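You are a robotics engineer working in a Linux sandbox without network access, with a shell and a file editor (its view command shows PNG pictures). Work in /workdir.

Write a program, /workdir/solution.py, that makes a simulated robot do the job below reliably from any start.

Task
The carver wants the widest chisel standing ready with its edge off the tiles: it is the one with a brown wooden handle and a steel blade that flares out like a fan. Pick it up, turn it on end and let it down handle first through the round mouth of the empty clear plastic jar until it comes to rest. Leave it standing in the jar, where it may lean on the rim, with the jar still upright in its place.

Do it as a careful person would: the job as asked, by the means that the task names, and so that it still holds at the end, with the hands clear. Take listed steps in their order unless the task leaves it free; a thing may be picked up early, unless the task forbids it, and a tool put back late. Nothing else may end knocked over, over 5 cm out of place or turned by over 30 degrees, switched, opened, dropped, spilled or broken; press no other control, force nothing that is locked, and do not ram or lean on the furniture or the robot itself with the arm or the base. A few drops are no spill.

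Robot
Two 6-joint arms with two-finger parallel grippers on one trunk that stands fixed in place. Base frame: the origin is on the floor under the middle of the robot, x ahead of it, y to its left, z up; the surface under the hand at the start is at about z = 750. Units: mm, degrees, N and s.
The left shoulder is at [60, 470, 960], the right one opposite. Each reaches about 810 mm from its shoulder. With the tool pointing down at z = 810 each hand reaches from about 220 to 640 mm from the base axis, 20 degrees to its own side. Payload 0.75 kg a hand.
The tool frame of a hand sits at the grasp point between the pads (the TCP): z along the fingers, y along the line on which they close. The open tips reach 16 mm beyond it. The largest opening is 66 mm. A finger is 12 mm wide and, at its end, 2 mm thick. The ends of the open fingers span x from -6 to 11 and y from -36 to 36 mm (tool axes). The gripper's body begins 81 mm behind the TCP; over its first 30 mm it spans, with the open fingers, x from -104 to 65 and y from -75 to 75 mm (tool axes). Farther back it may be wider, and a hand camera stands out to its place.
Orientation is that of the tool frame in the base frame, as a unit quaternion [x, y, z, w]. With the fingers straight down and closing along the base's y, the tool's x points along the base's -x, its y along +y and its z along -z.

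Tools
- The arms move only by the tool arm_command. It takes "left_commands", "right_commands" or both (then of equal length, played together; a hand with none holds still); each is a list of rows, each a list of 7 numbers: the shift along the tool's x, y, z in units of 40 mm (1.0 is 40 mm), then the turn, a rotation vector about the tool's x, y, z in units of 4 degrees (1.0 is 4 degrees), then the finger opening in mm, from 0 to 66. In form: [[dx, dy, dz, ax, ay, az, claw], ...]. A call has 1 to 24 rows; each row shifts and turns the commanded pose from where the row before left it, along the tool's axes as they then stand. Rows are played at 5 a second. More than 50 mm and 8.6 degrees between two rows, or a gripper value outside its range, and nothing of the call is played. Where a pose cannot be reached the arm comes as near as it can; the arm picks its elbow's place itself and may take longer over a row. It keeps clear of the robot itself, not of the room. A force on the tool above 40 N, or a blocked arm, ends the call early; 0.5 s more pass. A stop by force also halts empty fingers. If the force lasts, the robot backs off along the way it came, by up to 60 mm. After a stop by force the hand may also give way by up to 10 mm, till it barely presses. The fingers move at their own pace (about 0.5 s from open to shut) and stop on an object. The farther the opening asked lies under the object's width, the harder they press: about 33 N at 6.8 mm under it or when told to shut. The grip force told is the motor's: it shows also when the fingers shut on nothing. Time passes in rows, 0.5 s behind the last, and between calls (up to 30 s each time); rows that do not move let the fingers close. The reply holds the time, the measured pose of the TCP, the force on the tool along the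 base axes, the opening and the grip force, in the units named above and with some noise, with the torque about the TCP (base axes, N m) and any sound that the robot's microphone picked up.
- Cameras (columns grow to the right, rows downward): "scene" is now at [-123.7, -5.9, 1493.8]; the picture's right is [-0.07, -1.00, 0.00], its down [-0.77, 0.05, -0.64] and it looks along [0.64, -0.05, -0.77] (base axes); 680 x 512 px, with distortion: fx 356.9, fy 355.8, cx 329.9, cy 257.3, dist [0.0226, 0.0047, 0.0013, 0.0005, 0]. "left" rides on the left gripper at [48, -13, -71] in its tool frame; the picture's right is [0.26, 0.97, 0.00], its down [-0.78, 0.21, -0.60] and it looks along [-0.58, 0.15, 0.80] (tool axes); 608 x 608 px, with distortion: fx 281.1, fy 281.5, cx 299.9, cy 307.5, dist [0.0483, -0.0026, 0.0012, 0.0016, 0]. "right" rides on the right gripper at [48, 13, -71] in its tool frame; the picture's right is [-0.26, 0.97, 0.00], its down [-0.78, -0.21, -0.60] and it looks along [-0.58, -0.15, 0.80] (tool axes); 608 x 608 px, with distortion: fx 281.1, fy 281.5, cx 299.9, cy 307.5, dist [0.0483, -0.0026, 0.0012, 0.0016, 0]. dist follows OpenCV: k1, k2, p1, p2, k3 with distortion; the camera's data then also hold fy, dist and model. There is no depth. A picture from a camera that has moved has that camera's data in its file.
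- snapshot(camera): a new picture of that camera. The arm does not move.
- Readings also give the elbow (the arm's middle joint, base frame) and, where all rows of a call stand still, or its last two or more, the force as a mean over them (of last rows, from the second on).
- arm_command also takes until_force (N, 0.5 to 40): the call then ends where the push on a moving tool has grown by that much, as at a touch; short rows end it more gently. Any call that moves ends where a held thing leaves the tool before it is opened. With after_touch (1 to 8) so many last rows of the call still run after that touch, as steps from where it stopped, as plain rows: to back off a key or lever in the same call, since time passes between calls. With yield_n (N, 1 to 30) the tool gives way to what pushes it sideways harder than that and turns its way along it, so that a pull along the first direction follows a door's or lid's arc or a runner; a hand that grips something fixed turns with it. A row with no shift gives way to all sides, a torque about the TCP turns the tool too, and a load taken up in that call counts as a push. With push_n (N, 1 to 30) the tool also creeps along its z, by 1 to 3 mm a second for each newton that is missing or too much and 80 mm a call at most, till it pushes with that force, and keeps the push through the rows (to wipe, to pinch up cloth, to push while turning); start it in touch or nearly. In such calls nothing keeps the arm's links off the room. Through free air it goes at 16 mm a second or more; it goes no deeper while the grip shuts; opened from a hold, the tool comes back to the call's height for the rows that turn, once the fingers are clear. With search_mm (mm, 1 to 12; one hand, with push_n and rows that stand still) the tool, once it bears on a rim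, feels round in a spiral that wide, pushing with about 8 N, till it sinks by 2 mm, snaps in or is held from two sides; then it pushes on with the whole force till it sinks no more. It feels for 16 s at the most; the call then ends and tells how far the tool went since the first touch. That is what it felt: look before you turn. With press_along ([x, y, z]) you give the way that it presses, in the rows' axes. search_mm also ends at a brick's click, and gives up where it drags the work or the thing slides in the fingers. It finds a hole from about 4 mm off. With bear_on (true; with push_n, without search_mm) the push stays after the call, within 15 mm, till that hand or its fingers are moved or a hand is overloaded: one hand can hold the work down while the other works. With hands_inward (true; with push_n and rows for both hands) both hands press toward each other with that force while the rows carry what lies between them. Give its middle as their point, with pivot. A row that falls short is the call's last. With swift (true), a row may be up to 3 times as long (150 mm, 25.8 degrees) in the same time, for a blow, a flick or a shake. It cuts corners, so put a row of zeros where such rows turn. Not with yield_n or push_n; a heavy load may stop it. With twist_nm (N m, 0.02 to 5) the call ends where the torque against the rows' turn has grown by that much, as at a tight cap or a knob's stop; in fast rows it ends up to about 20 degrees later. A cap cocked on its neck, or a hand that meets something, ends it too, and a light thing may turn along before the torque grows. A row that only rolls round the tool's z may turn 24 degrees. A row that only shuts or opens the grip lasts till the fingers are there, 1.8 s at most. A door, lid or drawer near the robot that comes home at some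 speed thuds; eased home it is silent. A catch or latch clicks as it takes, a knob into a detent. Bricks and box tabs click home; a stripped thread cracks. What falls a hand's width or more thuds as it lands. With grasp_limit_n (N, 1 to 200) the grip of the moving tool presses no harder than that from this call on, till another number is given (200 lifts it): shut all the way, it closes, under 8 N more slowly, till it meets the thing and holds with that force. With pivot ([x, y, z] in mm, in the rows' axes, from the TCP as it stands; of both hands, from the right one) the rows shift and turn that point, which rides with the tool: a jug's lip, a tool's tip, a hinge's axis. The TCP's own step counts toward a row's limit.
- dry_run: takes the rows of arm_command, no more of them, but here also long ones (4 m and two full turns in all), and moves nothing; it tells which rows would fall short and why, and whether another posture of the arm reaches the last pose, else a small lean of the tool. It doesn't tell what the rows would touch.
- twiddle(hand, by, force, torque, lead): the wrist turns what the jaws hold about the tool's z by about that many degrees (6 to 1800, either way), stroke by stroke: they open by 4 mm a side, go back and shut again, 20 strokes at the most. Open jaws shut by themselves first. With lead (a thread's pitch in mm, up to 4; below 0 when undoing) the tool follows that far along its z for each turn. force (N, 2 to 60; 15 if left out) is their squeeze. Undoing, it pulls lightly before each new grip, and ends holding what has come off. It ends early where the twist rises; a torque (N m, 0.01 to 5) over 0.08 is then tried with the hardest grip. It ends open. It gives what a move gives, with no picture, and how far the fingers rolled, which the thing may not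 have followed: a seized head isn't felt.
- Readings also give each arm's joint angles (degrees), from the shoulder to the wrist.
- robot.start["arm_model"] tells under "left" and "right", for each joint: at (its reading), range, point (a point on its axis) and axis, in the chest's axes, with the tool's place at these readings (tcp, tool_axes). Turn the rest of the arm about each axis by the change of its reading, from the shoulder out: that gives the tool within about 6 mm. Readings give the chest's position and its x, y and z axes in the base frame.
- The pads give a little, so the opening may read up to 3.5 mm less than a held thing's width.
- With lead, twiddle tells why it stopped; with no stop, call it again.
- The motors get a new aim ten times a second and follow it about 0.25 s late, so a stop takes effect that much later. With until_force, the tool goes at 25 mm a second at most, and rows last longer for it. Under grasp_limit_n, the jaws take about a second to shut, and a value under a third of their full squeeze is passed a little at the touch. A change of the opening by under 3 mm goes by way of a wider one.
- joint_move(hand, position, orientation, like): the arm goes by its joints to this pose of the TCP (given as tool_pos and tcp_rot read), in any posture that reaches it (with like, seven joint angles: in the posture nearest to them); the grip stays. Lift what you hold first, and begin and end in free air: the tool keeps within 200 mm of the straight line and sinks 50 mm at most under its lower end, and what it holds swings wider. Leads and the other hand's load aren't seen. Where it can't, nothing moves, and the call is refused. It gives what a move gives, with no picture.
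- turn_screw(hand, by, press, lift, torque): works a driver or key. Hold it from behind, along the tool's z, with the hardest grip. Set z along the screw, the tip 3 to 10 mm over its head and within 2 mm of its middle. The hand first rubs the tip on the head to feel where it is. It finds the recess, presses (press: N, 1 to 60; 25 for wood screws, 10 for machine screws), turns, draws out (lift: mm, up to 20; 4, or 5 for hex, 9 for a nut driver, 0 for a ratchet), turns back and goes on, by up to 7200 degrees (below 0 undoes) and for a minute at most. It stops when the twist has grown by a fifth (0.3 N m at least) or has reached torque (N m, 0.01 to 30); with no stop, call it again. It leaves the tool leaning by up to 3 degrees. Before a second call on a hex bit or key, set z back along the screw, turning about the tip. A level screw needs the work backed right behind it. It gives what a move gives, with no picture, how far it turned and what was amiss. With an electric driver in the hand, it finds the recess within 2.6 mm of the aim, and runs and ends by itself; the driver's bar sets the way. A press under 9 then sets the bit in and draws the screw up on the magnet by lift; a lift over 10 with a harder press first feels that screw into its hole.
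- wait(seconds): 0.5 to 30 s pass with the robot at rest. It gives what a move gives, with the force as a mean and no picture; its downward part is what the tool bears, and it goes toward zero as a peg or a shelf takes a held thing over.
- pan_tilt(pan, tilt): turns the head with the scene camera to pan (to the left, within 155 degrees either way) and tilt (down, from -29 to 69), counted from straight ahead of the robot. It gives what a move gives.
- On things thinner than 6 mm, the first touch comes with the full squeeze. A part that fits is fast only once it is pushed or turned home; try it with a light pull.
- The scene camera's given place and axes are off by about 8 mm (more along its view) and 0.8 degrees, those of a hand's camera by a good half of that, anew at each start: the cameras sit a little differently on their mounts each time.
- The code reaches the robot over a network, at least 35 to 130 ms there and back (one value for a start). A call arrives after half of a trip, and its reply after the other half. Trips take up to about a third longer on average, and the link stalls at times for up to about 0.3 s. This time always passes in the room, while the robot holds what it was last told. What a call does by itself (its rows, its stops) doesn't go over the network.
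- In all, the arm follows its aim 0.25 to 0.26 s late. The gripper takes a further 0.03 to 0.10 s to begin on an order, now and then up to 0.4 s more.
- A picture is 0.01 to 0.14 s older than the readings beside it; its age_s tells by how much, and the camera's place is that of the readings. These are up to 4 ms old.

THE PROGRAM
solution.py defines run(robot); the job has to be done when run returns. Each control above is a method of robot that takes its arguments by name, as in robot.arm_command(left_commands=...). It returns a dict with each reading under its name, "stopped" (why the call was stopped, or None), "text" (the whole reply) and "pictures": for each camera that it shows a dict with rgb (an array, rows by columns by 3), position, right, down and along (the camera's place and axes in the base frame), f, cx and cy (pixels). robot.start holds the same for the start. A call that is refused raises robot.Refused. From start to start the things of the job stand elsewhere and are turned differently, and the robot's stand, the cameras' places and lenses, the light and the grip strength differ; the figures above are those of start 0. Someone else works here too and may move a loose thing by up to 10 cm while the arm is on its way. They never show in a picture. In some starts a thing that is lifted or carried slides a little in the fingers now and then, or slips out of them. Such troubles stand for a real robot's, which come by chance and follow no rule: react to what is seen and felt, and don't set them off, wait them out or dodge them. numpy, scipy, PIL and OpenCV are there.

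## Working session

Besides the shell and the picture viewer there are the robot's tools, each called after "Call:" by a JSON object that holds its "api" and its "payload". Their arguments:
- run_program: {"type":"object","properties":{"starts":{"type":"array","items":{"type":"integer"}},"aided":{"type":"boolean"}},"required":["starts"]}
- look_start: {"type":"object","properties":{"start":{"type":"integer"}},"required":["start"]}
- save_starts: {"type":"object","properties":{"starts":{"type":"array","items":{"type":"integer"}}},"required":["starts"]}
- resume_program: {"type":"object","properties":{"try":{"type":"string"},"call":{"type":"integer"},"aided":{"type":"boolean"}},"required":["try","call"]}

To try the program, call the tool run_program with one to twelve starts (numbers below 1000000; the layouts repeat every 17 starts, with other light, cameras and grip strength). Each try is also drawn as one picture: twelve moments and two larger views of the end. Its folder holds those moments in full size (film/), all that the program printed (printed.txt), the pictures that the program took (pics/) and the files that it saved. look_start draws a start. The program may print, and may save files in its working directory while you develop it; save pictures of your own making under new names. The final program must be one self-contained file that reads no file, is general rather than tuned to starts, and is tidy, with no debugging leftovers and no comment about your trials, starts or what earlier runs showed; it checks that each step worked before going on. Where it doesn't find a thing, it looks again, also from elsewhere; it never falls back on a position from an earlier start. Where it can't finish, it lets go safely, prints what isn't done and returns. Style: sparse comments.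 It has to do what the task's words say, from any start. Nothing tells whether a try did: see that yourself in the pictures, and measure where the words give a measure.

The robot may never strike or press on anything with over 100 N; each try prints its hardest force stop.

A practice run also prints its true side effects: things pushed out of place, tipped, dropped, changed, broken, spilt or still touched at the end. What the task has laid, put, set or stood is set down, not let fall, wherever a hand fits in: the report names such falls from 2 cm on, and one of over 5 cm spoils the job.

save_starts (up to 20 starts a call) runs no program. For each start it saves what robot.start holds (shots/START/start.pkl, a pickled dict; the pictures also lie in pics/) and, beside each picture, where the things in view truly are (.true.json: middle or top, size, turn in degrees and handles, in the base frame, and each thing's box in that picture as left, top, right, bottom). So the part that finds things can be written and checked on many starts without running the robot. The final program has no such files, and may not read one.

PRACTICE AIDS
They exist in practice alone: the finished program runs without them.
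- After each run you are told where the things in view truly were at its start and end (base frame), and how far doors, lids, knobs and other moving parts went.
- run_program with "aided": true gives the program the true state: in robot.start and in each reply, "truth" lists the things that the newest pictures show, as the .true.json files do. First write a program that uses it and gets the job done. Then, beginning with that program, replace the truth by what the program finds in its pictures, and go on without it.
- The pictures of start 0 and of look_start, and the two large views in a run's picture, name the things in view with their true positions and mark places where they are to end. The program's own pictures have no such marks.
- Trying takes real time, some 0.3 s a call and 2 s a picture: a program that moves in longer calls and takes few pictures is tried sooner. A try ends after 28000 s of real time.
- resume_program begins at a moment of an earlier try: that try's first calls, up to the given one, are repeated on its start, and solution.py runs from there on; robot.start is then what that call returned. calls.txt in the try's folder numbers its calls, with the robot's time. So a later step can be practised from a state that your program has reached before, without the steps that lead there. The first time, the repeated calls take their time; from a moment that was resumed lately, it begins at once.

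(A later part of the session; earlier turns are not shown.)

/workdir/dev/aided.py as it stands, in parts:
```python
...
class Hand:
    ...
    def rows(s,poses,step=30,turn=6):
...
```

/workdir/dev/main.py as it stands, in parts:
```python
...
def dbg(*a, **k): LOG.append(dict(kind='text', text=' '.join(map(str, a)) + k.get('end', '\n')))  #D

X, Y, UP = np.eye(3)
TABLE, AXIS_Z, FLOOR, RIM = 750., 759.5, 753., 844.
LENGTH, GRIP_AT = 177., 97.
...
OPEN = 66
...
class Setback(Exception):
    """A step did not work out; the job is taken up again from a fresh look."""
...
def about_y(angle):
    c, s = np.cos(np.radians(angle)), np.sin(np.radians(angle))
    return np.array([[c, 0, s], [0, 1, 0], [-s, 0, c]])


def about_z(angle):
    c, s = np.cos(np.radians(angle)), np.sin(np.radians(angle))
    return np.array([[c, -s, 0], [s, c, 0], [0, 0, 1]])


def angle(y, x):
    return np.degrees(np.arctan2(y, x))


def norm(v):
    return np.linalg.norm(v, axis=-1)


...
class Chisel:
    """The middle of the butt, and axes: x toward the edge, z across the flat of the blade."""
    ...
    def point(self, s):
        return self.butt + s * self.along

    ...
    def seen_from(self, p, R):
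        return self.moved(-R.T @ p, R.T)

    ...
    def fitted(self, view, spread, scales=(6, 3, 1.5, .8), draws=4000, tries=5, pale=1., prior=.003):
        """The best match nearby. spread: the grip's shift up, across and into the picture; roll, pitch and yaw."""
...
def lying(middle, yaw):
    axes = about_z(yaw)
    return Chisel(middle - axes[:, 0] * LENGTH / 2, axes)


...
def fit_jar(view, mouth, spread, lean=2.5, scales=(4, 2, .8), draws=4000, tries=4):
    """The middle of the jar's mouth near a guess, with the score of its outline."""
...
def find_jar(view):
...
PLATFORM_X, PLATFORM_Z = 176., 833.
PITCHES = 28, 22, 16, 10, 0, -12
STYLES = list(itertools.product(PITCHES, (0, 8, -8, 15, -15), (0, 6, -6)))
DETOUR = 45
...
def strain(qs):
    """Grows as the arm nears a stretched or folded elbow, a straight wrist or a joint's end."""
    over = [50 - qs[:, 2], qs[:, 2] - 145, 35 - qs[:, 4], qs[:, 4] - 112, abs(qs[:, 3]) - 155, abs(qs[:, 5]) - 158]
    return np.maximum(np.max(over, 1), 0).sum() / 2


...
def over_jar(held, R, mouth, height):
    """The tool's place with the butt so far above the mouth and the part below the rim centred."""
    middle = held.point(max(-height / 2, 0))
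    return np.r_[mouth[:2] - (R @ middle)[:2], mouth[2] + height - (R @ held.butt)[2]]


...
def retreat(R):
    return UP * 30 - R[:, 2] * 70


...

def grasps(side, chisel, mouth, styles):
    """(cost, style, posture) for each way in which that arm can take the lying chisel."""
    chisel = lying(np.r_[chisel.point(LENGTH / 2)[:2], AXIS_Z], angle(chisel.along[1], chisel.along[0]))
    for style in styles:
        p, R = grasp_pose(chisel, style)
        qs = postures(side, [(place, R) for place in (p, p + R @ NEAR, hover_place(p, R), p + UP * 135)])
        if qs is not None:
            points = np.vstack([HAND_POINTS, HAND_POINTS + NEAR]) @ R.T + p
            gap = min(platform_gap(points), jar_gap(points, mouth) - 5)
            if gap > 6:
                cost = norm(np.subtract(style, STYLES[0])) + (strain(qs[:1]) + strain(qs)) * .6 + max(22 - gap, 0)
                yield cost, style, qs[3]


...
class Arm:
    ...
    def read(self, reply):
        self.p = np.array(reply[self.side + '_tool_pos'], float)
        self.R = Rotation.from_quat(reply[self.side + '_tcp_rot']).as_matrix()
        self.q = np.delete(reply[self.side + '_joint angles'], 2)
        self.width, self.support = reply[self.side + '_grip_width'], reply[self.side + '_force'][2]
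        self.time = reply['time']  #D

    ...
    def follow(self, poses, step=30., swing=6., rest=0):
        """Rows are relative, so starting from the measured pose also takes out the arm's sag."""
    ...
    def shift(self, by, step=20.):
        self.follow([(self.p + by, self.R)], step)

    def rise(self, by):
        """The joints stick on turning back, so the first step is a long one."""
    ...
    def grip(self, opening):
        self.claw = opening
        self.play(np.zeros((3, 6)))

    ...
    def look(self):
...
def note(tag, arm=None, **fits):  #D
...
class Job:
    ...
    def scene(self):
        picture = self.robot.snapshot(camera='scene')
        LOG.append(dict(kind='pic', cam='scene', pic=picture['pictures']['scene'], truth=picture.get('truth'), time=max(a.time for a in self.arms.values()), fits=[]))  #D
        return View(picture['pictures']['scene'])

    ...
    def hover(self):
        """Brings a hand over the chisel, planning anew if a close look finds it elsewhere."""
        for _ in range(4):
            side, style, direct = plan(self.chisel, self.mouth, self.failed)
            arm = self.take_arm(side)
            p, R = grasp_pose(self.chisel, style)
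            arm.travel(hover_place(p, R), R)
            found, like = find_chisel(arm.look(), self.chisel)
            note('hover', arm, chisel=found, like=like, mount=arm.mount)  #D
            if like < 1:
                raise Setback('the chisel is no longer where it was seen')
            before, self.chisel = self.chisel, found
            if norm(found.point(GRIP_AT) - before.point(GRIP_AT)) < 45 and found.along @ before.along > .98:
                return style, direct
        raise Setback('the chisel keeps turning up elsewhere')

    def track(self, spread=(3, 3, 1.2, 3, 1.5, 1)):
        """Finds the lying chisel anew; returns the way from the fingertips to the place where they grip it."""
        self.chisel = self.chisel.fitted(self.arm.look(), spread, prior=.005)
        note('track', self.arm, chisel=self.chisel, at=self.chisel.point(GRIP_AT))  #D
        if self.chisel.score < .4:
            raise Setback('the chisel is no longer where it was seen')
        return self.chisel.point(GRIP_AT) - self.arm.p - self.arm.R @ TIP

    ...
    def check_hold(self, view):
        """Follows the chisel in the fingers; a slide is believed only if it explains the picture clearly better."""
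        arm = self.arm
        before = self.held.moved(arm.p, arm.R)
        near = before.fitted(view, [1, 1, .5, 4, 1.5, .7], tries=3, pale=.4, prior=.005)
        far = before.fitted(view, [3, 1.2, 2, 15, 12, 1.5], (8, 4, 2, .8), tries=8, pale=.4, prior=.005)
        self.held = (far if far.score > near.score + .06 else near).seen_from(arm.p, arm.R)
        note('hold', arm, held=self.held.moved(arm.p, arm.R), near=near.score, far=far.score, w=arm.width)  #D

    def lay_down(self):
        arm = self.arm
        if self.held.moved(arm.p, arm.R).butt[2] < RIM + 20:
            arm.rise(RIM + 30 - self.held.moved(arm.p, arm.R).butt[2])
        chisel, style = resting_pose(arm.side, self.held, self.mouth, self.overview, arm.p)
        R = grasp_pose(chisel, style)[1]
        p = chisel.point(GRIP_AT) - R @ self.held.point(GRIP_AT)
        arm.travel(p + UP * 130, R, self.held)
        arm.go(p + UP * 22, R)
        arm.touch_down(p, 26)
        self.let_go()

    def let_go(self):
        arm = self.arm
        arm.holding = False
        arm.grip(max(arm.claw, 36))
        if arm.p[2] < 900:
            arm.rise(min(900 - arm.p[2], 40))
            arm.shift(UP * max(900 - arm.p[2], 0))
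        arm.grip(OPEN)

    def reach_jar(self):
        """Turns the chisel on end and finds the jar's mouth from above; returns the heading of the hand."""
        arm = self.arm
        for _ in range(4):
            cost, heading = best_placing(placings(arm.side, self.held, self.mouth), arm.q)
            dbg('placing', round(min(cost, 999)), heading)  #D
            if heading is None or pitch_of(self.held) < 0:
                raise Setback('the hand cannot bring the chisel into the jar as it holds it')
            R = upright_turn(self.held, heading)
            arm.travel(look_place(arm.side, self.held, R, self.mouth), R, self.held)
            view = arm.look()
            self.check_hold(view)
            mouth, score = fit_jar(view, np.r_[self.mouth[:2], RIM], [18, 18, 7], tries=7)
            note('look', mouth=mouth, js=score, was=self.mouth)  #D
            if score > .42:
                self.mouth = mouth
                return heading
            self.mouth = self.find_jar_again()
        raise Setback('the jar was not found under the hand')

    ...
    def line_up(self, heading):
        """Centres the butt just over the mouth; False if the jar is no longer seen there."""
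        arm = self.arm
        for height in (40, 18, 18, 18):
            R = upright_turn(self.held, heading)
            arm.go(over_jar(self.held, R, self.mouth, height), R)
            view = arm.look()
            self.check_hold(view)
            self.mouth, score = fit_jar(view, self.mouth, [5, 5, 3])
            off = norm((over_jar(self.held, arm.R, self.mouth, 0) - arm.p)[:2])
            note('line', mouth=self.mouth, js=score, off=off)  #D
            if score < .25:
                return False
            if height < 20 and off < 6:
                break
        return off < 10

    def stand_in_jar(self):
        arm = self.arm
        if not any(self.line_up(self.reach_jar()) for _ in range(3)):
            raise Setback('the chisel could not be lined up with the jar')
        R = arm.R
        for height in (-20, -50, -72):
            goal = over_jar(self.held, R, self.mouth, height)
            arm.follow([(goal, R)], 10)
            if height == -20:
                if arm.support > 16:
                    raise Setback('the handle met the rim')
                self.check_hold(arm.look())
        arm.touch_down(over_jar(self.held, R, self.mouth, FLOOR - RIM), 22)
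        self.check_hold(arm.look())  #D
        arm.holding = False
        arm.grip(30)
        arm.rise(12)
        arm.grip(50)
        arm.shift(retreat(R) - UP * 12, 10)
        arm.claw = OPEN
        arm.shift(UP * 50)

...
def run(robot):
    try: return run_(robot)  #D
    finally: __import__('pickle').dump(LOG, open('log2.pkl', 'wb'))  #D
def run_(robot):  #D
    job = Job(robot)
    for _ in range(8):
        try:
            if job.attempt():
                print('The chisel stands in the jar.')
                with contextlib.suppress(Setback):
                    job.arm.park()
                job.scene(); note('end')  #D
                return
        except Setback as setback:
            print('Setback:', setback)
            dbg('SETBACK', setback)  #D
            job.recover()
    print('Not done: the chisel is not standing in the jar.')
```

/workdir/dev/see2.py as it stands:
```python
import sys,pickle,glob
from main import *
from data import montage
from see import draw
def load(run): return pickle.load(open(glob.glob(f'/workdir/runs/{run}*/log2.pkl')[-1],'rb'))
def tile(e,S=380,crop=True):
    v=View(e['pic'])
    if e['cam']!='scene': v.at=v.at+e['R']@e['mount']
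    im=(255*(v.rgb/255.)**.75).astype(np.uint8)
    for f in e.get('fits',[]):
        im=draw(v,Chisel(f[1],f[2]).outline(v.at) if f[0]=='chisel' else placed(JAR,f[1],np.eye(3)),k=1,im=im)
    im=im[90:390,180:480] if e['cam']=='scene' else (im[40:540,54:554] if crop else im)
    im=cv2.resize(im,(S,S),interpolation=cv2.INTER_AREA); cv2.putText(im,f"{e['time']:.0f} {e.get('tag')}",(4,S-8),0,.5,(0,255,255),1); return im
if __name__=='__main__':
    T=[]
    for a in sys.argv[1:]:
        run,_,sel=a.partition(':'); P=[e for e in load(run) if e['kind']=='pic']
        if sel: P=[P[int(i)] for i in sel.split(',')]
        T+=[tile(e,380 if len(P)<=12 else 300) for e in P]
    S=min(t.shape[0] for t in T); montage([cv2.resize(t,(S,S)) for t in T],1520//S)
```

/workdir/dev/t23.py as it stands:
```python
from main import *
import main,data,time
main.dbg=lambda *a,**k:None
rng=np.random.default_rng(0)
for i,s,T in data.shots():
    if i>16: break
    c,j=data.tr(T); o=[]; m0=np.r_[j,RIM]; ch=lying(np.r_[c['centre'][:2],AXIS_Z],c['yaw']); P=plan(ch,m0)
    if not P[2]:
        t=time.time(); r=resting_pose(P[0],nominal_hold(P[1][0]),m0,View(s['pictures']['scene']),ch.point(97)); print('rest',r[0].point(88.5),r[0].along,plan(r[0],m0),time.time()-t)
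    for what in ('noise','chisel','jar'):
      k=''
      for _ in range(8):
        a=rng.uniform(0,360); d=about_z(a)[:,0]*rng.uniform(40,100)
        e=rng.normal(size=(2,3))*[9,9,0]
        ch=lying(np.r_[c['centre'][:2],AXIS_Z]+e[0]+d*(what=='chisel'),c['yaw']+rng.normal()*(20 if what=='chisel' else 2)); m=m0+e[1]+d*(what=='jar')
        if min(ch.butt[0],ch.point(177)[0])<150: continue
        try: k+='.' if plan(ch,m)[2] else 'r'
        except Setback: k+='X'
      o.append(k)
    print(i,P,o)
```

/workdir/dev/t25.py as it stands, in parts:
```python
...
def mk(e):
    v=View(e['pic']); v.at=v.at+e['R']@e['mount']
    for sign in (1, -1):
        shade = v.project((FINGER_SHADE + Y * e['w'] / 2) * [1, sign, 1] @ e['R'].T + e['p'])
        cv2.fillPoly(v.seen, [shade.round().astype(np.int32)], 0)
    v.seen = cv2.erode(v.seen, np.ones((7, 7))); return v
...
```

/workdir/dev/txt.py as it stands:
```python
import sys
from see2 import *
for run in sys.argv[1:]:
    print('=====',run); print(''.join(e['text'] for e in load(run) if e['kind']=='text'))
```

```bash
cd /workdir/dev; cat > t35.py <<'E'
# check_hold after a slide or pivot
from t25 import *
import main,glob,sys
from multiprocessing import Pool
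cv2.setNumThreads(1)
main.note=lambda *a,**k:None
class A: pass
def one(run):
    rng=np.random.default_rng(int(run[-3:])); out=[]
    P=[e for e in load(run) if e['kind']=='pic' and e.get('tag') in('hold','look','line')]
    for e in P[:4]:
        c=Chisel(*e['fits'][0][1:]); v=mk(e); j=Job.__new__(Job); j.arm=A(); j.arm.p,j.arm.R,j.arm.width=e['p'],e['R'],e['w']
        h=c.seen_from(e['p'],e['R']); sl=rng.uniform(-20,20)*(rng.random()<.7); pv=rng.uniform(-25,25)*(rng.random()<.6)
        ax=about_y(pv)@h.axes; j.held=Chisel(h.point(97)-ax[:,0]*(97+sl),ax,.42)
        j.check_hold(v); d=j.held.butt-h.butt
        out.append((round(norm(np.cross(d,h.along))),round(d@h.along),round(sl),round(pv),round(j.held.score,2),run[-3:],e['tag']))
    return out
if __name__=='__main__':
    runs=[f.split('/')[-2] for f in sorted(glob.glob('/workdir/runs/01[23]_*/log2.pkl'))]
    R=sum(Pool(2).map(one,runs),[]); print(len(R),np.percentile([r[0] for r in R],[50,75,90]),np.percentile([abs(r[1]) for r in R],[50,75,90]))
    for r in sorted(R)[::-1][:14]: print(r)
E
time python t35.py
```

```text
72 [1. 2. 4.] [ 3.  6. 11.]
(33, -7, 18, -20, np.float64(0.2), '309', 'line')
(17, 16, -20, 0, np.float64(0.3), '306', 'line')
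(11, 13, -20, -22, np.float64(0.19), '204', 'look')
(10, 7, -16, -15, np.float64(0.26), '204', 'line')
(6, 0, 0, 21, np.float64(0.41), '211', 'look')
(5, -11, 17, 17, np.float64(0.36), '303', 'line')
(5, -14, 16, 0, np.float64(0.33), '206', 'line')
(4, -2, 4, -22, np.float64(0.35), '207', 'line')
(4, -16, 16, 0, np.float64(0.32), '206', 'look')
(3, 12, -17, 22, np.float64(0.27), '305', 'look')
(3, -8, 12, 17, np.float64(0.35), '207', 'look')
(3, -11, 19, 13, np.float64(0.42), '301', 'line')
(3, -11, 16, 0, np.float64(0.49), '215', 'hold')
(3, -11, 15, -9, np.float64(0.33), '215', 'line')
real	3m23.387s
user	6m17.065s
sys	0m19.866s
```

```bash
cd /workdir/dev; cat > t36.py <<'E'
from t25 import *
import main,glob,sys
from multiprocessing import Pool
cv2.setNumThreads(1)
def one(run):
    rng=np.random.default_rng(int(run[-3:])); out=[]
    for e in load(run):
        if e['kind']!='pic' or e.get('tag') not in('look','line'): continue
        m=[f[1] for f in e['fits'] if f[0]=='jar'][0]; v=mk(e)
        for _ in range(2):
            d=about_z(rng.uniform(0,360))[:,0]*rng.uniform(15,100)
            f,s=fit_jar(v,np.r_[(m+d)[:2],RIM],[18,18,7],tries=7) if e['tag']=='look' else fit_jar(v,m+d,[5,5,3])
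            out.append((e['tag'],round(float(s),2),round(norm(d)),round(norm((f-m)[:2]))))
    return out
if __name__=='__main__':
    runs=[f.split('/')[-2] for f in sorted(glob.glob('/workdir/runs/01[23]_*/log2.pkl'))]
    R=sum(Pool(2).map(one,runs),[])
    for t in ('look','line'):
        print(t,'wrong',sorted([r[1:] for r in R if r[0]==t and r[3]>8])[::-1][:10]); print('  right',sorted([r[1:] for r in R if r[0]==t and r[3]<=8])[:10], sum(r[0]==t and r[3]<=8 for r in R))
E
time python t36.py
```

```text
look wrong [(0.15, 86, 84), (0.15, 84, 74), (0.1, 94, 78), (0.09, 75, 71), (0.08, 88, 94), (0.06, 92, 89), (0.05, 96, 85), (0.02, 91, 72)]
  right [(0.47, 34, 0), (0.49, 82, 0), (0.55, 68, 0), (0.56, 40, 0), (0.58, 62, 0), (0.6, 41, 0), (0.61, 50, 0), (0.62, 38, 0), (0.63, 67, 0), (0.63, 70, 0)] 28
line wrong [(0.16, 80, 79), (0.14, 99, 112), (0.14, 80, 80), (0.12, 69, 71), (0.12, 63, 67), (0.12, 59, 62), (0.12, 36, 36), (0.1, 87, 89), (0.1, 70, 62), (0.1, 65, 73)]
  right [(0.26, 33, 0), (0.27, 35, 1), (0.28, 32, 1), (0.34, 36, 0), (0.35, 24, 0), (0.36, 18, 0), (0.36, 28, 0), (0.37, 16, 0), (0.37, 27, 0), (0.38, 19, 0)] 23
real	2m13.243s
user	4m1.971s
sys	0m9.462s
```

```bash
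cd /workdir/dev; python - <<'E'
s=open('main.py').read()
def rep(a,b,n=1):
    global s
    assert s.count(a)==n,(a,s.count(a))
    s=s.replace(a,b)
rep("PITCHES = 28, 22, 16, 10, 0, -12\nSTYLES = list(itertools.product(PITCHES, (0, 8, -8, 15, -15), (0, 6, -6)))",
    "PITCHES = 28, 22, 16, 10, 0, -12, -24, 38\nSTYLES = list(itertools.product(PITCHES, (0, 8, -8, 15, -15, 26, -26), (0, 6, -6, 15, -15)))")
rep('''def grasps(side, chisel, mouth, styles):''','''def awkwardness(style):
    pitch, roll, skew = style
    return norm([pitch - PITCHES[0], roll, skew]) + 10 * (abs(roll) > 15) + 10 * (abs(skew) > 6) + 10 * (pitch > PITCHES[0])


def grasps(side, chisel, mouth, styles):''')
rep("                cost = norm(np.subtract(style, STYLES[0])) + (strain(qs[:1]) + strain(qs)) * .6 + max(22 - gap, 0)\n                yield cost, style, qs[3]",
    "                yield awkwardness(style) + .6 * (strain(qs[:1]) + strain(qs)) + max(22 - gap, 0), style, qs[3]")
rep('''        self.chisel = self.chisel.fitted(self.arm.look(), spread, prior=.005)
''','''        least = max(.6 * self.chisel.score, .35)
        self.chisel = self.chisel.fitted(self.arm.look(), spread, prior=.005)
''')
rep("if self.chisel.score < .4:","if self.chisel.score < least:")
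rep('''            before, self.chisel = self.chisel, found
            if norm(found.point(GRIP_AT) - before.point(GRIP_AT)) < 45 and found.along @ before.along > .98:
                return style, direct
''','''            moved = norm(found.point(GRIP_AT) - self.chisel.point(GRIP_AT)) > 45 or found.along @ self.chisel.along < .98
            self.chisel = found
            mouth, score = find_jar(self.scene())
            note('recheck', mouth=mouth, js=score)  #D
            if score > .58 and norm(mouth - self.mouth) > 25:
                self.mouth, moved = mouth, True
            if not moved:
                return style, direct
''')
rep("planning anew if a close look finds it elsewhere","planning anew if it or the jar now turns up elsewhere")
rep("'the chisel keeps turning up elsewhere'","'the things keep turning up elsewhere'")
rep('''        far = before.fitted(view, [3, 1.2, 2, 15, 12, 1.5], (8, 4, 2, .8), tries=8, pale=.4, prior=.005)
''','''        slid = [Chisel(before.point(s), before.axes) for s in ((0, -16, 16) if near.score < .3 else (0,))]
        far = max((c.fitted(view, [3, 1.2, 2, 15, 12, 1.5], (8, 4, 2, .8), tries=8, pale=.4, prior=.005) for c in slid),
                  key=lambda c: c.score)
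''')
a=s.index("    def let_go(self)"); b=s.index("    def reach_jar(self)")
s=s[:a]+'''    def let_go(self):
        """Opens a little, gets off whatever the fingers may rest on, and backs away."""
        arm = self.arm
        arm.holding = False
        arm.grip(max(arm.claw, 30))
        if arm.p[2] < 945:
            arm.rise(12)
            arm.grip(max(arm.claw, 50))
            arm.shift(retreat(arm.R) - UP * 12, 10)
            arm.claw = OPEN
            arm.shift(UP * 50)
        arm.grip(OPEN)

'''+s[b:]
rep('''        arm.holding = False
        arm.grip(30)
        arm.rise(12)
        arm.grip(50)
        arm.shift(retreat(R) - UP * 12, 10)
        arm.claw = OPEN
        arm.shift(UP * 50)
''','''        self.let_go()
''')
rep("            if score > .42:","            if score > .33:")
rep('''            self.mouth, score = fit_jar(view, self.mouth, [5, 5, 3])
            off = norm((over_jar(self.held, arm.R, self.mouth, 0) - arm.p)[:2])
            note('line', mouth=self.mouth, js=score, off=off)  #D
            if score < .25:
                return False
''','''            mouth, score = fit_jar(view, self.mouth, [5, 5, 3])
            off = norm((over_jar(self.held, arm.R, mouth, 0) - arm.p)[:2])
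            note('line', mouth=mouth, js=score, off=off)  #D
            if score < .23:
                return False
            self.mouth = mouth
''')
rep('''        for height in (-20, -50, -72):
            goal = over_jar(self.held, R, self.mouth, height)
            arm.follow([(goal, R)], 10)
            if height == -20:
                if arm.support > 16:
                    raise Setback('the handle met the rim')
                self.check_hold(arm.look())
''','''        arm.follow([(over_jar(self.held, R, self.mouth, -20), R)], 10, rest=1)
        if arm.support > 16:
            raise Setback('the handle met the rim')
        self.check_hold(arm.look())
        for height in (-50, -70):
            arm.follow([(over_jar(self.held, R, self.mouth, height), R)], 10)
''')
open('main.py','w').write(s)
E
sed -i 's/for _ in range(8):/for _ in range(14):/; s/for what in (.noise.,.chisel.,.jar.)/for what in ("chisel","jar")/' t23.py; time python t23.py
```

```text
0 ('left', (28, 0, 0), np.True_) ['..............', '..............']
1 ('left', (28, 8, 6), np.True_) ['..............', '..............']
2 ('right', (28, -15, -6), np.True_) ['.X......X.....', '.....r........']
3 ('left', (28, -8, 0), np.True_) ['.............', '..............']
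4 ('right', (16, 0, 0), np.True_) ['..............', '..............']
5 ('left', (22, -15, -6), np.True_) ['..............', '.........X....']
6 ('left', (28, 0, 0), np.True_) ['..............', 'r.............']
7 ('left', (28, 0, 0), np.True_) ['..............', '..............']
8 ('left', (16, 15, 6), np.True_) ['...........', '..............']
9 ('left', (28, 0, 0), np.True_) ['..............', '..............']
10 ('left', (22, 8, 6), np.True_) ['Xr.X..r.rr....', '..r....r.r.rrr']
11 ('right', (22, 0, -6), np.True_) ['.X.........', '....r.........']
12 ('left', (16, 0, 0), np.True_) ['..r...........', '..............']
13 ('right', (22, 0, 6), np.True_) ['.......r......', '........r.....']
14 ('left', (16, -15, 0), np.True_) ['.........X', '.....X........']
15 ('right', (22, 0, 0), np.True_) ['..............', '..............']
16 ('left', (28, 0, 0), np.True_) ['.....XX....X..', '.X.........X..']
real	4m50.948s
user	4m48.317s
sys	0m0.192s
```

```bash
cd /workdir/dev; cat > inj.py <<'E'

# ---- practice only: fault injection ----
INJ = None
def _drop(arm):
    dbg('INJECT drop')
    arm.robot.arm_command(**{arm.side + '_commands': [[0, 0, 0, 0, 0, 0, 45]] * 4 + [[0, 0, 0, 0, 0, 0, 0]] * 3})
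def _once(name):
    global INJ
    if INJ == name:
        INJ = None; print('inject', name); return True
def _wrap(cls, name, before=None, after=None):
    f = getattr(cls, name)
    def g(self, *a, **k):
        if before: before(self, *a, **k)
        r = f(self, *a, **k)
        return after(self, r, *a, **k) if after else r
    setattr(cls, name, g)
def _init(self, r, robot):
    global INJ
    T = robot.start['truth']; T = T if isinstance(T, list) else T['things']
    c = [t['centre'] for t in T if 'chisel' in t['name'] and 'centre' in t]
    i = min(range(17), key=lambda i: norm(np.subtract(CENTRES[i], c[0][:2]))) if c else 14
    INJ = PLAN.get(i)
_wrap(Job, '__init__', after=_init)
def _pick(self, r, style):
    if _once('drop_lift'): _drop(self.arm)
    if _once('jar_far'): self.mouth = self.mouth + about_z(ANG)[:, 0] * 100
_wrap(Job, 'pick', after=_pick)
def _survey(self, r):
    if _once('chisel_far'): self.chisel = lying(self.chisel.point(88.5) + about_z(ANG)[:, 0] * 100, angle(self.chisel.along[1], self.chisel.along[0]) + 25)
    return r
_wrap(Job, 'survey', after=_survey)
def _hover(self, r):
    if _once('regrasp'): return r[0], False
    if _once('chisel_late'): self.chisel = Chisel(self.chisel.point(45), self.chisel.axes, self.chisel.score)
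    return r
_wrap(Job, 'hover', after=_hover)
def _reach(self, r):
    if _once('drop_look'): _drop(self.arm)
    if _once('jar_late'): self.mouth = self.mouth + about_z(ANG)[:, 0] * 60
    if _once('lay_late'): raise Setback('injected')
    return r
_wrap(Job, 'reach_jar', after=_reach)
def _line(self, r, h):
    if _once('drop_jar'): _drop(self.arm)
    return r
_wrap(Job, 'line_up', after=_line)
_play = Arm.play
def _p(self, rows):
    if self.holding and len(rows) > 9 and self.p[2] > 880 and _once('drop_travel'):
        _play(self, rows[:len(rows) // 2]); _drop(self); rows = rows[len(rows) // 2:]
    _play(self, rows)
Arm.play = _p
CENTRES = [(356,253),(372,331),(253,47),(290,134),(318,-112),(379,10),(377,176),(402,121),(303,300),(371,88),(263,64),(249,86),(317,145),(450,-6),(238,287),(348,-61),(419,27)]
E
cat > build.py <<'E'
import sys,re
L=open('/workdir/dev/main.py').read().split('\n')
if 'debug' not in sys.argv: L=[l for l in L if not l.endswith('#D')]
s=re.sub(r'\n{4,}','\n\n\n','\n'.join(L))
if len(sys.argv)>2: s+=open('/workdir/dev/inj.py').read()+'\n'.join(sys.argv[2:])+'\n'
open('/workdir/solution.py','w').write(s); compile(s,'s','exec'); print(len(L),'lines')
E
python build.py debug "PLAN={0:'drop_lift',6:'drop_travel',7:'drop_jar',9:'jar_far',13:'chisel_far',10:'regrasp'}" "ANG=60"; python -c "
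print([(s,s%17) for s in (221,227,228,230,234,231)])"
```

```text
949 lines
[(221, 0), (227, 6), (228, 7), (230, 9), (234, 13), (231, 10)]
```

Call:
{"api": "run_program", "payload": {"starts": [221,227,228,230,234,231], "aided": true}}

```text
start 221: the program ran to its end; ended at 273 s after 143 calls; force stops 0; side effects: none; picture: runs/014_start221/film.png
truly, at the start (base frame, mm): extra wide flat chisel middle [356.0, 253.0, 759.0], turned -6.0 degrees; plastic jar top [380.0, -18.0, 753.0], turned -90.0 degrees; plastic jar middle [380.0, -18.0, 797.0], turned -90.0 degrees; glue bottle middle [320.0, -268.0, 799.0], turned -90.0 degrees; marking scriber middle [506.0, 163.0, 759.0], turned 98.0 degrees; handpiece cord middle [609.0, -179.0, 753.0]; pale stick offcut middle [686.0, -158.0, 756.0], turned -68.0 degrees
truly, at the end (base frame, mm): extra wide flat chisel middle [384.0, -16.0, 843.0], turned -55.0 degrees; plastic jar top [383.0, -19.0, 753.0], turned -90.0 degrees; glue bottle middle [320.0, -268.0, 799.0], turned -90.0 degrees; handpiece rest middle [560.0, -400.0, 765.0], turned -90.0 degrees; large whetstone middle [580.0, -630.0, 764.0], turned -10.0 degrees; whetstone soaking trough middle [560.0, -725.0, 777.0], turned 0.0 degrees
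truly, parts that move: collet ring turns from 0 (shut) to 60 (open) degrees: -0 at the start, -0 to -0 on the way, -0 at the end
inject drop_lift
Setback: the chisel slipped out of the fingers
The chisel stands in the jar.

start 227: the program ran to its end; ended at 257 s after 125 calls; force stops 0; side effects: scriber was pushed out of place; picture: runs/014_start227/film.png
truly, at the start (base frame, mm): extra wide flat chisel middle [377.0, 176.0, 759.0], turned 92.0 degrees; plastic jar top [380.0, -149.0, 753.0], turned -90.0 degrees; plastic jar middle [380.0, -149.0, 797.0], turned -90.0 degrees; marking scriber middle [506.0, 213.0, 759.0], turned 98.0 degrees; glue bottle middle [320.0, -399.0, 799.0], turned -90.0 degrees; handpiece cord middle [609.0, -129.0, 753.0]; rotary handpiece middle [676.0, 231.0, 763.0], turned 126.0 degrees; handpiece rest middle [560.0, -350.0, 765.0], turned -90.0 degrees; collet ring middle [676.0, 231.0, 763.0], turned to -0.0 degrees (shut 0.0, open 60.0); pale stick offcut middle [686.0, -108.0, 756.0], turned -68.0 degrees
truly, at the end (base frame, mm): extra wide flat chisel middle [387.0, -146.0, 843.0], turned -159.0 degrees; plastic jar top [381.0, -149.0, 753.0], turned -89.0 degrees; glue bottle middle [320.0, -399.0, 799.0], turned -90.0 degrees; large whetstone middle [580.0, -580.0, 764.0], turned -10.0 degrees; whetstone soaking trough middle [560.0, -675.0, 777.0], turned 0.0 degrees; handpiece rest middle [560.0, -350.0, 765.0], turned -90.0 degrees
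truly, parts that move: collet ring turns from 0 (shut) to 60 (open) degrees: -0 at the start, -0 to -0 on the way, -0 at the end; power switch turns from -14 (shut) to 14 (open) degrees: -14 at the start, -14 to -14 on the way, -14 at the end; direction switch slides from 0 (shut) to 16 (open) mm: 0 at the start, 0 to 0 on the way, 0 at the end
inject drop_travel
Setback: the chisel slipped out of the fingers
The chisel stands in the jar.

start 228: the program ran to its end; ended at 242 s after 92 calls; force stops 0; side effects: none; picture: runs/014_start228/film.png
truly, at the start (base frame, mm): extra wide flat chisel middle [402.0, 121.0, 759.0], turned -168.0 degrees; plastic jar top [416.0, -100.0, 753.0], turned -90.0 degrees; plastic jar middle [416.0, -100.0, 797.0], turned -90.0 degrees; glue bottle middle [356.0, -350.0, 799.0], turned -90.0 degrees; marking scriber middle [606.0, 213.0, 759.0], turned 98.0 degrees; handpiece cord middle [709.0, -129.0, 753.0]; handpiece rest middle [660.0, -350.0, 765.0], turned -90.0 degrees; rotary handpiece middle [776.0, 231.0, 763.0], turned 126.0 degrees; collet ring middle [776.0, 231.0, 763.0], turned to -0.0 degrees (shut 0.0, open 60.0)
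truly, at the end (base frame, mm): extra wide flat chisel middle [420.0, -102.0, 843.0], turned -50.0 degrees; plastic jar top [416.0, -100.0, 753.0], turned -90.0 degrees; glue bottle middle [356.0, -350.0, 799.0], turned -90.0 degrees
truly, parts that move: collet ring turns from 0 (shut) to 60 (open) degrees: -0 at the start, -0 to -0 on the way, -0 at the end
inject drop_jar
Setback: the chisel slipped out of the fingers
The chisel stands in the jar.

start 230: the program ran to its end; ended at 174 s after 77 calls; force stops 0; side effects: none; picture: runs/014_start230/film.png
truly, at the start (base frame, mm): extra wide flat chisel middle [371.0, 88.0, 759.0], turned 63.0 degrees; plastic jar top [336.0, -100.0, 753.0], turned -90.0 degrees; plastic jar middle [336.0, -100.0, 797.0], turned -90.0 degrees; glue bottle middle [276.0, -350.0, 799.0], turned -90.0 degrees; handpiece cord middle [609.0, -129.0, 753.0]; handpiece rest middle [560.0, -350.0, 765.0], turned -90.0 degrees; marking scriber middle [506.0, 213.0, 759.0], turned 98.0 degrees; pale stick offcut middle [686.0, -108.0, 756.0], turned -68.0 degrees; power switch middle [737.0, -316.0, 842.0], turned to -14.0 degrees (shut -14.0, open 14.0); direction switch middle [736.0, -368.0, 845.0], slid to 0.0 (shut 0.0, open 16.0)
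truly, at the end (base frame, mm): extra wide flat chisel middle [333.0, -101.0, 843.0], turned -77.0 degrees; plastic jar top [336.0, -100.0, 753.0], turned -90.0 degrees; glue bottle middle [276.0, -350.0, 799.0], turned -90.0 degrees; large whetstone middle [580.0, -580.0, 764.0], turned -10.0 degrees; whetstone soaking trough middle [560.0, -675.0, 777.0], turned 0.0 degrees; handpiece rest middle [560.0, -350.0, 765.0], turned -90.0 degrees
truly, parts that move: power switch turns from -14 (shut) to 14 (open) degrees: -14 at the start, -14 to -14 on the way, -14 at the end; direction switch slides from 0 (shut) to 16 (open) mm: 0 at the start, 0 to 0 on the way, 0 at the end; collet ring turns from 0 (shut) to 60 (open) degrees: -0 at the start, -0 to -0 on the way, -0 at the end
inject jar_far
The chisel stands in the jar.

start 234: the program ran to its end; ended at 293 s after 139 calls; force stops 0; side effects: none; picture: runs/014_start234/film.png
truly, at the start (base frame, mm): extra wide flat chisel middle [450.0, -6.0, 759.0], turned -87.0 degrees; plastic jar top [430.0, -216.0, 753.0], turned -90.0 degrees; plastic jar middle [430.0, -216.0, 797.0], turned -90.0 degrees; glue bottle middle [370.0, -466.0, 799.0], turned -90.0 degrees; handpiece rest middle [610.0, -350.0, 765.0], turned -90.0 degrees; handpiece cord middle [659.0, -129.0, 753.0]; power switch middle [787.0, -316.0, 842.0], turned to -14.0 degrees (shut -14.0, open 14.0); direction switch middle [786.0, -368.0, 845.0], slid to 0.0 (shut 0.0, open 16.0); marking scriber middle [556.0, 213.0, 759.0], turned 98.0 degrees; pale stick offcut middle [736.0, -108.0, 756.0], turned -68.0 degrees
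truly, at the end (base frame, mm): extra wide flat chisel middle [427.0, -214.0, 843.0], turned -115.0 degrees; glue bottle middle [370.0, -466.0, 799.0], turned -90.0 degrees; plastic jar middle [430.0, -216.0, 797.0], turned -90.0 degrees; large whetstone middle [630.0, -580.0, 764.0], turned -10.0 degrees; whetstone soaking trough middle [610.0, -675.0, 777.0], turned 0.0 degrees
truly, parts that move: power switch turns from -14 (shut) to 14 (open) degrees: -14 at the start, -14 to -14 on the way, -14 at the end; direction switch slides from 0 (shut) to 16 (open) mm: 0 at the start, 0 to 0 on the way, 0 at the end; collet ring turns from 0 (shut) to 60 (open) degrees: -0 at the start, -0 to -0 on the way, -0 at the end; speed dial turns from 0 (shut) to 270 (open) degrees: 0 at the start, 0 to 0 on the way, 0 at the end
inject chisel_far
Setback: no clear way for the arm was found
The chisel stands in the jar.

start 231: the program ran to its end; ended at 250 s after 125 calls; force stops 0; side effects: none; picture: runs/014_start231/film.png
truly, at the start (base frame, mm): extra wide flat chisel middle [263.0, 64.0, 759.0], turned 100.0 degrees; plastic jar top [430.0, -176.0, 753.0], turned -90.0 degrees; plastic jar middle [430.0, -176.0, 797.0], turned -90.0 degrees; marking scriber middle [556.0, 213.0, 759.0], turned 98.0 degrees; glue bottle middle [370.0, -426.0, 799.0], turned -90.0 degrees; handpiece rest middle [610.0, -350.0, 765.0], turned -90.0 degrees; handpiece cord middle [659.0, -129.0, 753.0]; rotary handpiece middle [726.0, 231.0, 763.0], turned 126.0 degrees
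truly, at the end (base frame, mm): extra wide flat chisel middle [428.0, -176.0, 843.0], turned -179.0 degrees; plastic jar top [430.0, -176.0, 753.0], turned -90.0 degrees; glue bottle middle [370.0, -426.0, 799.0], turned -90.0 degrees; large whetstone middle [630.0, -580.0, 764.0], turned -10.0 degrees; whetstone soaking trough middle [610.0, -675.0, 777.0], turned 0.0 degrees
truly, parts that move: collet ring turns from 0 (shut) to 60 (open) degrees: -0 at the start, -0 to -0 on the way, -0 at the end; power switch turns from -14 (shut) to 14 (open) degrees: -14 at the start, -14 to -14 on the way, -14 at the end; direction switch slides from 0 (shut) to 16 (open) mm: 0 at the start, 0 to 0 on the way, 0 at the end
inject regrasp
The chisel stands in the jar.
```

```bash
cd /workdir/dev; python txt.py 014_start221 014_start227 014_start234 014_start231 | grep -vE "hold held|line mouth|recheck" | cut -c1-150; python txt.py 014_start228 014_start230 | grep -E "===|INJ|SETB|survey|stands|look|again|placing"| cut -c1-150
```

```text
===== 014_start221
[9] survey chisel s=0.60 grip=[356.8 247.3 758.9] yaw=-8 like=1.23 mouth=[374.4 -24.2 842. ] js=0.88
plan 10 left (28, 0, 0) True
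[28] hover chisel s=0.90 grip=[-16.2 -17.3 165.9] pitch=26 skew=-1.8 like=1.56 mount=[-1.6 -0.5  3.3]
[44] track chisel s=1.08 grip=[-25.9   4.3  67.4] pitch=30 skew=0.1 at=[365.2 259.5 761.5]
[49] track chisel s=1.07 grip=[-31.    2.9  37.4] pitch=29 skew=0.3 at=[365.7 258.5 762. ]
[58] track chisel s=0.83 grip=[2.8 1.6 3.2] pitch=29 skew=0.2 at=[365.  257.4 761.5]
9.3/-3 8.2/3 7.7/3 4.4/3 3.6/5 1.4/5 -0.2/10 -0.3/15 -0.3/17 touch -0.3 9.1 [ 1.2 -0.3]
[70] track chisel s=0.82 grip=[-6.   0.6 -3. ] pitch=26 skew=0.4 at=[363.1 257.1 760.9]
-0.1/10 -0.1/15 touch -0.1 5.8 [ 4.3 -0.6]
[76] track chisel s=0.83 grip=[-6.1  0.8 -2.6] pitch=25 skew=0.6 at=[362.5 257.1 760.3]
0.6/8 0.6/12 touch 0.6 4.6 [0.2 0.3]
[82] track chisel s=0.78 grip=[-1.   1.3 -5.7] pitch=25 skew=0.5 at=[363.5 257.1 761.3]
INJECT drop
placing 7 -100
SETBACK the chisel slipped out of the fingers
[115] survey chisel s=0.63 grip=[349.2 245.4 757.4] yaw=-4 like=1.25 mouth=[374.4 -24.1 841.8] js=0.88
plan 9 left (28, 0, 0) True
[131] hover chisel s=1.02 grip=[-11.7 -14.9 147.6] pitch=29 skew=-2.7 like=1.62 mount=[-1.7 -0.4  3.5]
   go 6 [-1.3  0.2 -2.3]
[148] track chisel s=1.11 grip=[-29.1   3.9  84.4] pitch=28 skew=0.2 at=[356.7 257.5 761.4]
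[153] track chisel s=1.12 grip=[-29.5   0.5  39.7] pitch=28 skew=0.0 at=[357.  256.1 761.8]
   go 4 [-1.4  0.4 -0. ]
[161] track chisel s=0.86 grip=[3.2 2.7 4.8] pitch=28 skew=0.3 at=[355.6 254.8 761. ]
10.8/-2 9.8/4 9.2/5 8.8/6 6.0/6 3.9/4 1.6/5 -0.3/10 -0.4/15 -0.4/18 touch -0.4 8.3 [ 1.4 -0.4]
[173] track chisel s=0.86 grip=[-6.4 -1.  -2.9] pitch=26 skew=0.6 at=[354.1 254.6 760.7]
-0.1/8 -0.1/12 touch -0.1 4.1 [ 4.3 -1.8]
[179] track chisel s=0.87 grip=[-6.5 -0.5 -2.4] pitch=24 skew=0.7 at=[353.3 254.4 760.3]
0.5/9 0.5/14 touch 0.5 3.0 [-0.1  0.8]
[184] track chisel s=0.82 grip=[-0.8  1.9 -5. ] pitch=25 skew=0.8 at=[353.8 254.3 760.2]
placing 7 -100
[209] look mouth=[375.6 -16.  838.4] js=0.75 was=[374.4 -24.1 841.8]
16.3/5 11.9/5 10.3/4 5.6/5 1.9/6 1.4/6 1.6/8 1.6/8 1.5/11 touch 1.5 2.6 [ 2.6 -1.1]
[263] stands mouth=[376.9 -18.1 841.2] js=0.89 chisel s=0.51 grip=[377.3 -16.8 847.6] yaw=-73 tilt=1.13
[272] end

===== 014_start227
[10] survey chisel s=0.71 grip=[376.5 190.1 758. ] yaw=94 like=1.37 mouth=[ 379.3 -143.7  844.1] js=0.67
plan 11 left (28, 0, 0) True
[25] hover chisel s=1.21 grip=[ -7.8  -9.2 157.1] pitch=32 skew=3.9 like=1.89 mount=[-2.8  4.1 -4.8]
[39] track chisel s=1.20 grip=[-38.4   2.7  86.4] pitch=27 skew=0.8 at=[366.  187.8 752.4]
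[46] track chisel s=1.17 grip=[-37.6   1.5  36.9] pitch=27 skew=0.2 at=[365.4 183.1 753.8]
[55] track chisel s=0.94 grip=[-0.3  2.7  2.9] pitch=27 skew=0.3 at=[367.4 180.9 755.6]
[60] track chisel s=0.92 grip=[1.  2.2 5.2] pitch=26 skew=0.3 at=[368.  179.3 754. ]
9.5/7 7.0/6 4.3/8 2.1/7 1.1/11 1.1/13 1.0/20 touch 1.0 9.1 [ 1.5 -0.4]
[71] track chisel s=0.88 grip=[-1.8 -2.7 -3.7] pitch=26 skew=0.3 at=[367.6 177.7 753.6]
placing 7 -30
INJECT drop
SETBACK the chisel slipped out of the fingers
[104] survey chisel s=0.62 grip=[519.5 188.7 758.6] yaw=82 like=1.24 mouth=[ 378.8 -143.6  844.4] js=0.66
plan 6 left (28, 0, 0) True
[117] hover chisel s=1.08 grip=[ -7.4  -6.7 159.3] pitch=33 skew=2.4 like=1.71 mount=[-2.8  4.1 -4.8]
   go 6 [-0.6 -0.1 -3.6]
[134] track chisel s=1.11 grip=[-38.    5.1  84.3] pitch=27 skew=0.4 at=[513.1 188.5 748.9]
[139] track chisel s=1.08 grip=[-34.4   0.4  39.6] pitch=27 skew=-0.2 at=[512.7 184.1 750.3]
[143] track chisel s=0.89 grip=[-2.8  3.   1.6] pitch=27 skew=-0.1 at=[513.7 181.4 752.9]
[148] track chisel s=0.85 grip=[2.2 0.2 3.8] pitch=27 skew=0.5 at=[513.7 181.2 752.6]
10.1/4 8.4/6 6.7/6 4.4/6 3.0/6 1.3/7 1.2/9 1.1/13 touch 1.1 7.5 [ 1.4 -0.8]
[159] track chisel s=0.88 grip=[-2.2 -1.8 -4.9] pitch=27 skew=0.7 at=[513.4 180.1 752.6]
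placing 6 -30
[180] look mouth=[ 378.5 -160.3  846.6] js=0.51 was=[ 378.8 -143.6  844.4]
   go 6 [-0.2  0.7 -6.1]
   go 4 [ 0.3  0.9 -0.2]
15.5/5 14.3/5 13.1/5 11.7/5 11.6/5 11.5/7 11.4/10 11.3/12 11.3/10 11.2/13 touch 11.2 6.6 [ 1.1 -1.9]
[242] stands mouth=[ 380.  -162.4  857. ] js=0.89 chisel s=0.59 grip=[ 387.1 -160.6  862.9] yaw=160 tilt=2.31
[257] end

===== 014_start234
[10] survey chisel s=0.72 grip=[448.5 -10.8 757.5] yaw=-89 like=1.38 mouth=[ 425.2 -212.   843.8] js=0.79
plan 84 left (0, 15, 6) False
[29] hover chisel s=0.69 grip=[ 44.9  86.5 118.5] pitch=-9 skew=23.2 like=1.2 mount=[-6.   1.9  3.4]
plan 15 right (16, 0, 0) True
[59] hover chisel s=1.02 grip=[-28.1 -14.8 152.3] pitch=28 skew=-5.3 like=1.62 mount=[ 1.7 -4.2  3. ]
plan 12 right (22, 0, -6) True
[75] hover chisel s=1.14 grip=[-25.2   6.  139.7] pitch=22 skew=5.0 like=1.79 mount=[ 1.6 -4.2  3. ]
[87] track chisel s=1.17 grip=[-24.8  -0.2  85.6] pitch=22 skew=6.5 at=[453.2 -11.2 766.4]
[94] track chisel s=1.15 grip=[-26.5   2.   37. ] pitch=22 skew=5.9 at=[454.4 -13.4 765.5]
[99] track chisel s=0.88 grip=[4.7 1.7 5.5] pitch=22 skew=6.3 at=[454.2 -13.7 763.3]
13.2/5 12.1/5 8.7/4 7.7/6 4.1/5 3.5/6 0.3/6 0.2/10 0.2/12 touch 0.2 7.9 [0.3 0.2]
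[111] track chisel s=0.81 grip=[-1.9 -0.5 -5.4] pitch=22 skew=6.5 at=[455.  -13.6 763. ]
placing 4 -60
SETBACK no clear way for the arm was found
rest 10 [420.    0.  759.5] [-0.9 -0.3  0. ] ['right']
21.4/5 18.9/5 15.5/5 12.9/5 10.5/6 8.5/5 5.4/5 1.8/5 -0.7/7 -0.6/9 -0.8/10 touch -0.8 6.4 [0.7 0.4]
[162] survey chisel s=0.82 grip=[410.7   5.2 757.6] yaw=-160 like=1.52 mouth=[ 426.2 -212.2  843.2] js=0.79
plan 4 right (28, 0, 0) True
[177] hover chisel s=1.02 grip=[-11.2  -7.9 152.1] pitch=30 skew=-0.1 like=1.68 mount=[ 1.6 -4.2  3. ]
[190] track chisel s=0.92 grip=[-33.2   0.   84.1] pitch=28 skew=0.3 at=[409.7  -3.4 755.5]
[196] track chisel s=0.94 grip=[-33.   -1.6  38.8] pitch=28 skew=0.1 at=[412.   -3.7 756.4]
[200] track chisel s=0.76 grip=[ 1.  -0.9  2.8] pitch=28 skew=-0.1 at=[413.1  -3.1 757.8]
6.1/5 4.4/6 0.9/6 0.1/7 -0.0/10 touch -0.0 3.0 [0.3 0.9]
[208] track chisel s=0.79 grip=[-3.2 -0.5 -4.5] pitch=27 skew=-0.1 at=[414.6  -2.7 757.6]
placing 4 130
[226] look mouth=[ 436.8 -206.9  845.1] js=0.56 was=[ 426.2 -212.2  843.2]
   go 6 [ 0.7 -0.3 -0.3]
17.0/5 14.7/4 12.4/5 8.1/4 6.5/4 3.9/3 3.5/7 3.0/10 touch 3.0 4.2 [0.5 0.8]
[283] stands mouth=[ 437.  -208.9  852.8] js=0.91 chisel s=0.57 grip=[ 431.8 -206.8  859. ] yaw=-114 tilt=4.48
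[293] end

===== 014_start231
[10] survey chisel s=0.77 grip=[241.7  78.3 758.2] yaw=101 like=1.44 mouth=[ 410.4 -167.9  841.6] js=0.73
plan 29 left (16, 15, 0) True
[24] hover chisel s=1.14 grip=[-36.7  18.9 137. ] pitch=17 skew=-0.1 like=1.79 mount=[1.4 0.7 6.1]
[39] track chisel s=1.15 grip=[-28.1  -0.7  83.5] pitch=16 skew=0.1 at=[260.2  72.9 760.3]
[46] track chisel s=1.18 grip=[-29.    1.1  38.5] pitch=16 skew=-0.2 at=[261.5  72.7 759.6]
[54] track chisel s=0.94 grip=[2.  2.3 3.1] pitch=15 skew=0.4 at=[261.9  72.7 758.5]
8.3/6 5.9/5 3.4/6 2.6/9 2.6/13 2.8/20 touch 2.8 8.4 [ 0.4 -1.2]
[63] track chisel s=0.90 grip=[ 0.1 -1.2 -3.4] pitch=16 skew=0.5 at=[262.5  72.4 758.8]
rest 18 [300.  120.  759.5] [0.5 0.9 0. ] ['left', 'right']
19.2/6 17.0/5 14.6/5 11.7/5 8.6/7 5.7/6 4.0/6 1.9/6 0.1/6 -2.0/9 -3.4/8 -4.4/12 -4.7/18 touch -4.7 11.8 [ 1.4 -1.6]
[112] survey chisel s=0.69 grip=[282.1 129.6 758.5] yaw=59 like=1.39 mouth=[ 409.9 -167.7  842.1] js=0.73
plan 10 left (28, 0, 0) True
[126] hover chisel s=1.18 grip=[-15.4  21.6 143.4] pitch=27 skew=-0.9 like=1.85 mount=[1.4 0.6 6.1]
[136] track chisel s=1.17 grip=[-28.1   1.8  87.1] pitch=28 skew=0.0 at=[303.9 124.5 763.6]
[140] track chisel s=1.15 grip=[-29.2  -0.1  39.9] pitch=28 skew=-0.1 at=[304.6 125.2 762.8]
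[145] track chisel s=0.93 grip=[ 4.2 -0.3  4.4] pitch=28 skew=0.0 at=[304.6 125.3 761.4]
10.0/6 7.4/6 4.5/7 3.2/6 0.2/6 -0.2/11 -0.0/15 touch -0.0 7.1 [ 1.2 -0.5]
[155] track chisel s=0.96 grip=[-3.1 -2.  -5.5] pitch=28 skew=0.9 at=[305.1 124.8 761.5]
placing 10 -40
[175] look mouth=[ 434.1 -167.5  838.3] js=0.52 was=[ 409.9 -167.7  842.1]
   go 6 [ 0.2 -0.3  7.6]
17.4/6 11.8/6 9.5/7 7.4/7 5.8/8 5.8/9 5.6/10 touch 5.6 4.9 [ 1.2 -0.8]
[234] stands mouth=[ 436.5 -167.2  837.1] js=1.04 chisel s=0.53 grip=[ 435.4 -168.3  842.8] yaw=-36 tilt=1.88
[250] end

===== 014_start228
[9] survey chisel s=0.64 grip=[392.6 119.1 757.3] yaw=-169 like=1.32 mouth=[408.1 -97.  841.4] js=0.63
placing 4 -90
[86] look mouth=[413.4 -99.1 847.4] js=0.42 was=[408.1 -97.  841.4]
INJECT drop
SETBACK the chisel slipped out of the fingers
[137] survey chisel s=0.47 grip=[601.3 187.9 759.2] yaw=98 like=0.94 mouth=[408.1 -96.8 842. ] js=0.57
[149] survey chisel s=0.47 grip=[601.3 187.9 759.2] yaw=98 like=0.94 mouth=[408.1 -96.8 842. ] js=0.57
[159] survey chisel s=0.47 grip=[601.3 187.9 759.2] yaw=98 like=0.94 mouth=[408.1 -96.8 842. ] js=0.57
[169] survey chisel s=0.47 grip=[601.3 187.9 759.2] yaw=98 like=0.94 mouth=[408.1 -96.8 842. ] js=0.57
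[179] survey chisel s=0.47 grip=[601.3 187.9 759.2] yaw=98 like=0.94 mouth=[408.1 -96.8 842. ] js=0.57
[195] survey chisel s=0.47 grip=[601.3 187.9 759.2] yaw=98 like=0.94 mouth=[408.1 -96.8 842. ] js=0.57
[205] survey chisel s=0.47 grip=[601.3 187.9 759.2] yaw=98 like=0.94 mouth=[408.1 -96.8 842. ] js=0.57
[227] stands mouth=[415.7 -89.1 838.8] js=0.88 chisel s=0.53 grip=[420.6 -92.1 844.6] yaw=-144 tilt=2.7
===== 014_start230
[10] survey chisel s=0.71 grip=[386.1  87.5 757.8] yaw=63 like=1.41 mouth=[ 348.5 -104.6  843.1] js=0.78
placing 3 -10
[84] look mouth=[372.7 -12.9 842.5] js=0.14 was=[398.5 -18.  843.1]
[84] again mouth=[ 348.6 -104.6  843.1] js=0.75
placing 7 -100
[104] look mouth=[341.  -99.1 840.6] js=0.94 was=[ 348.6 -104.6  843.1]
[163] stands mouth=[340.7 -99.9 844.3] js=1.04 chisel s=0.54 grip=[ 336.6 -102.   850. ] yaw=-162 tilt=0.91
```

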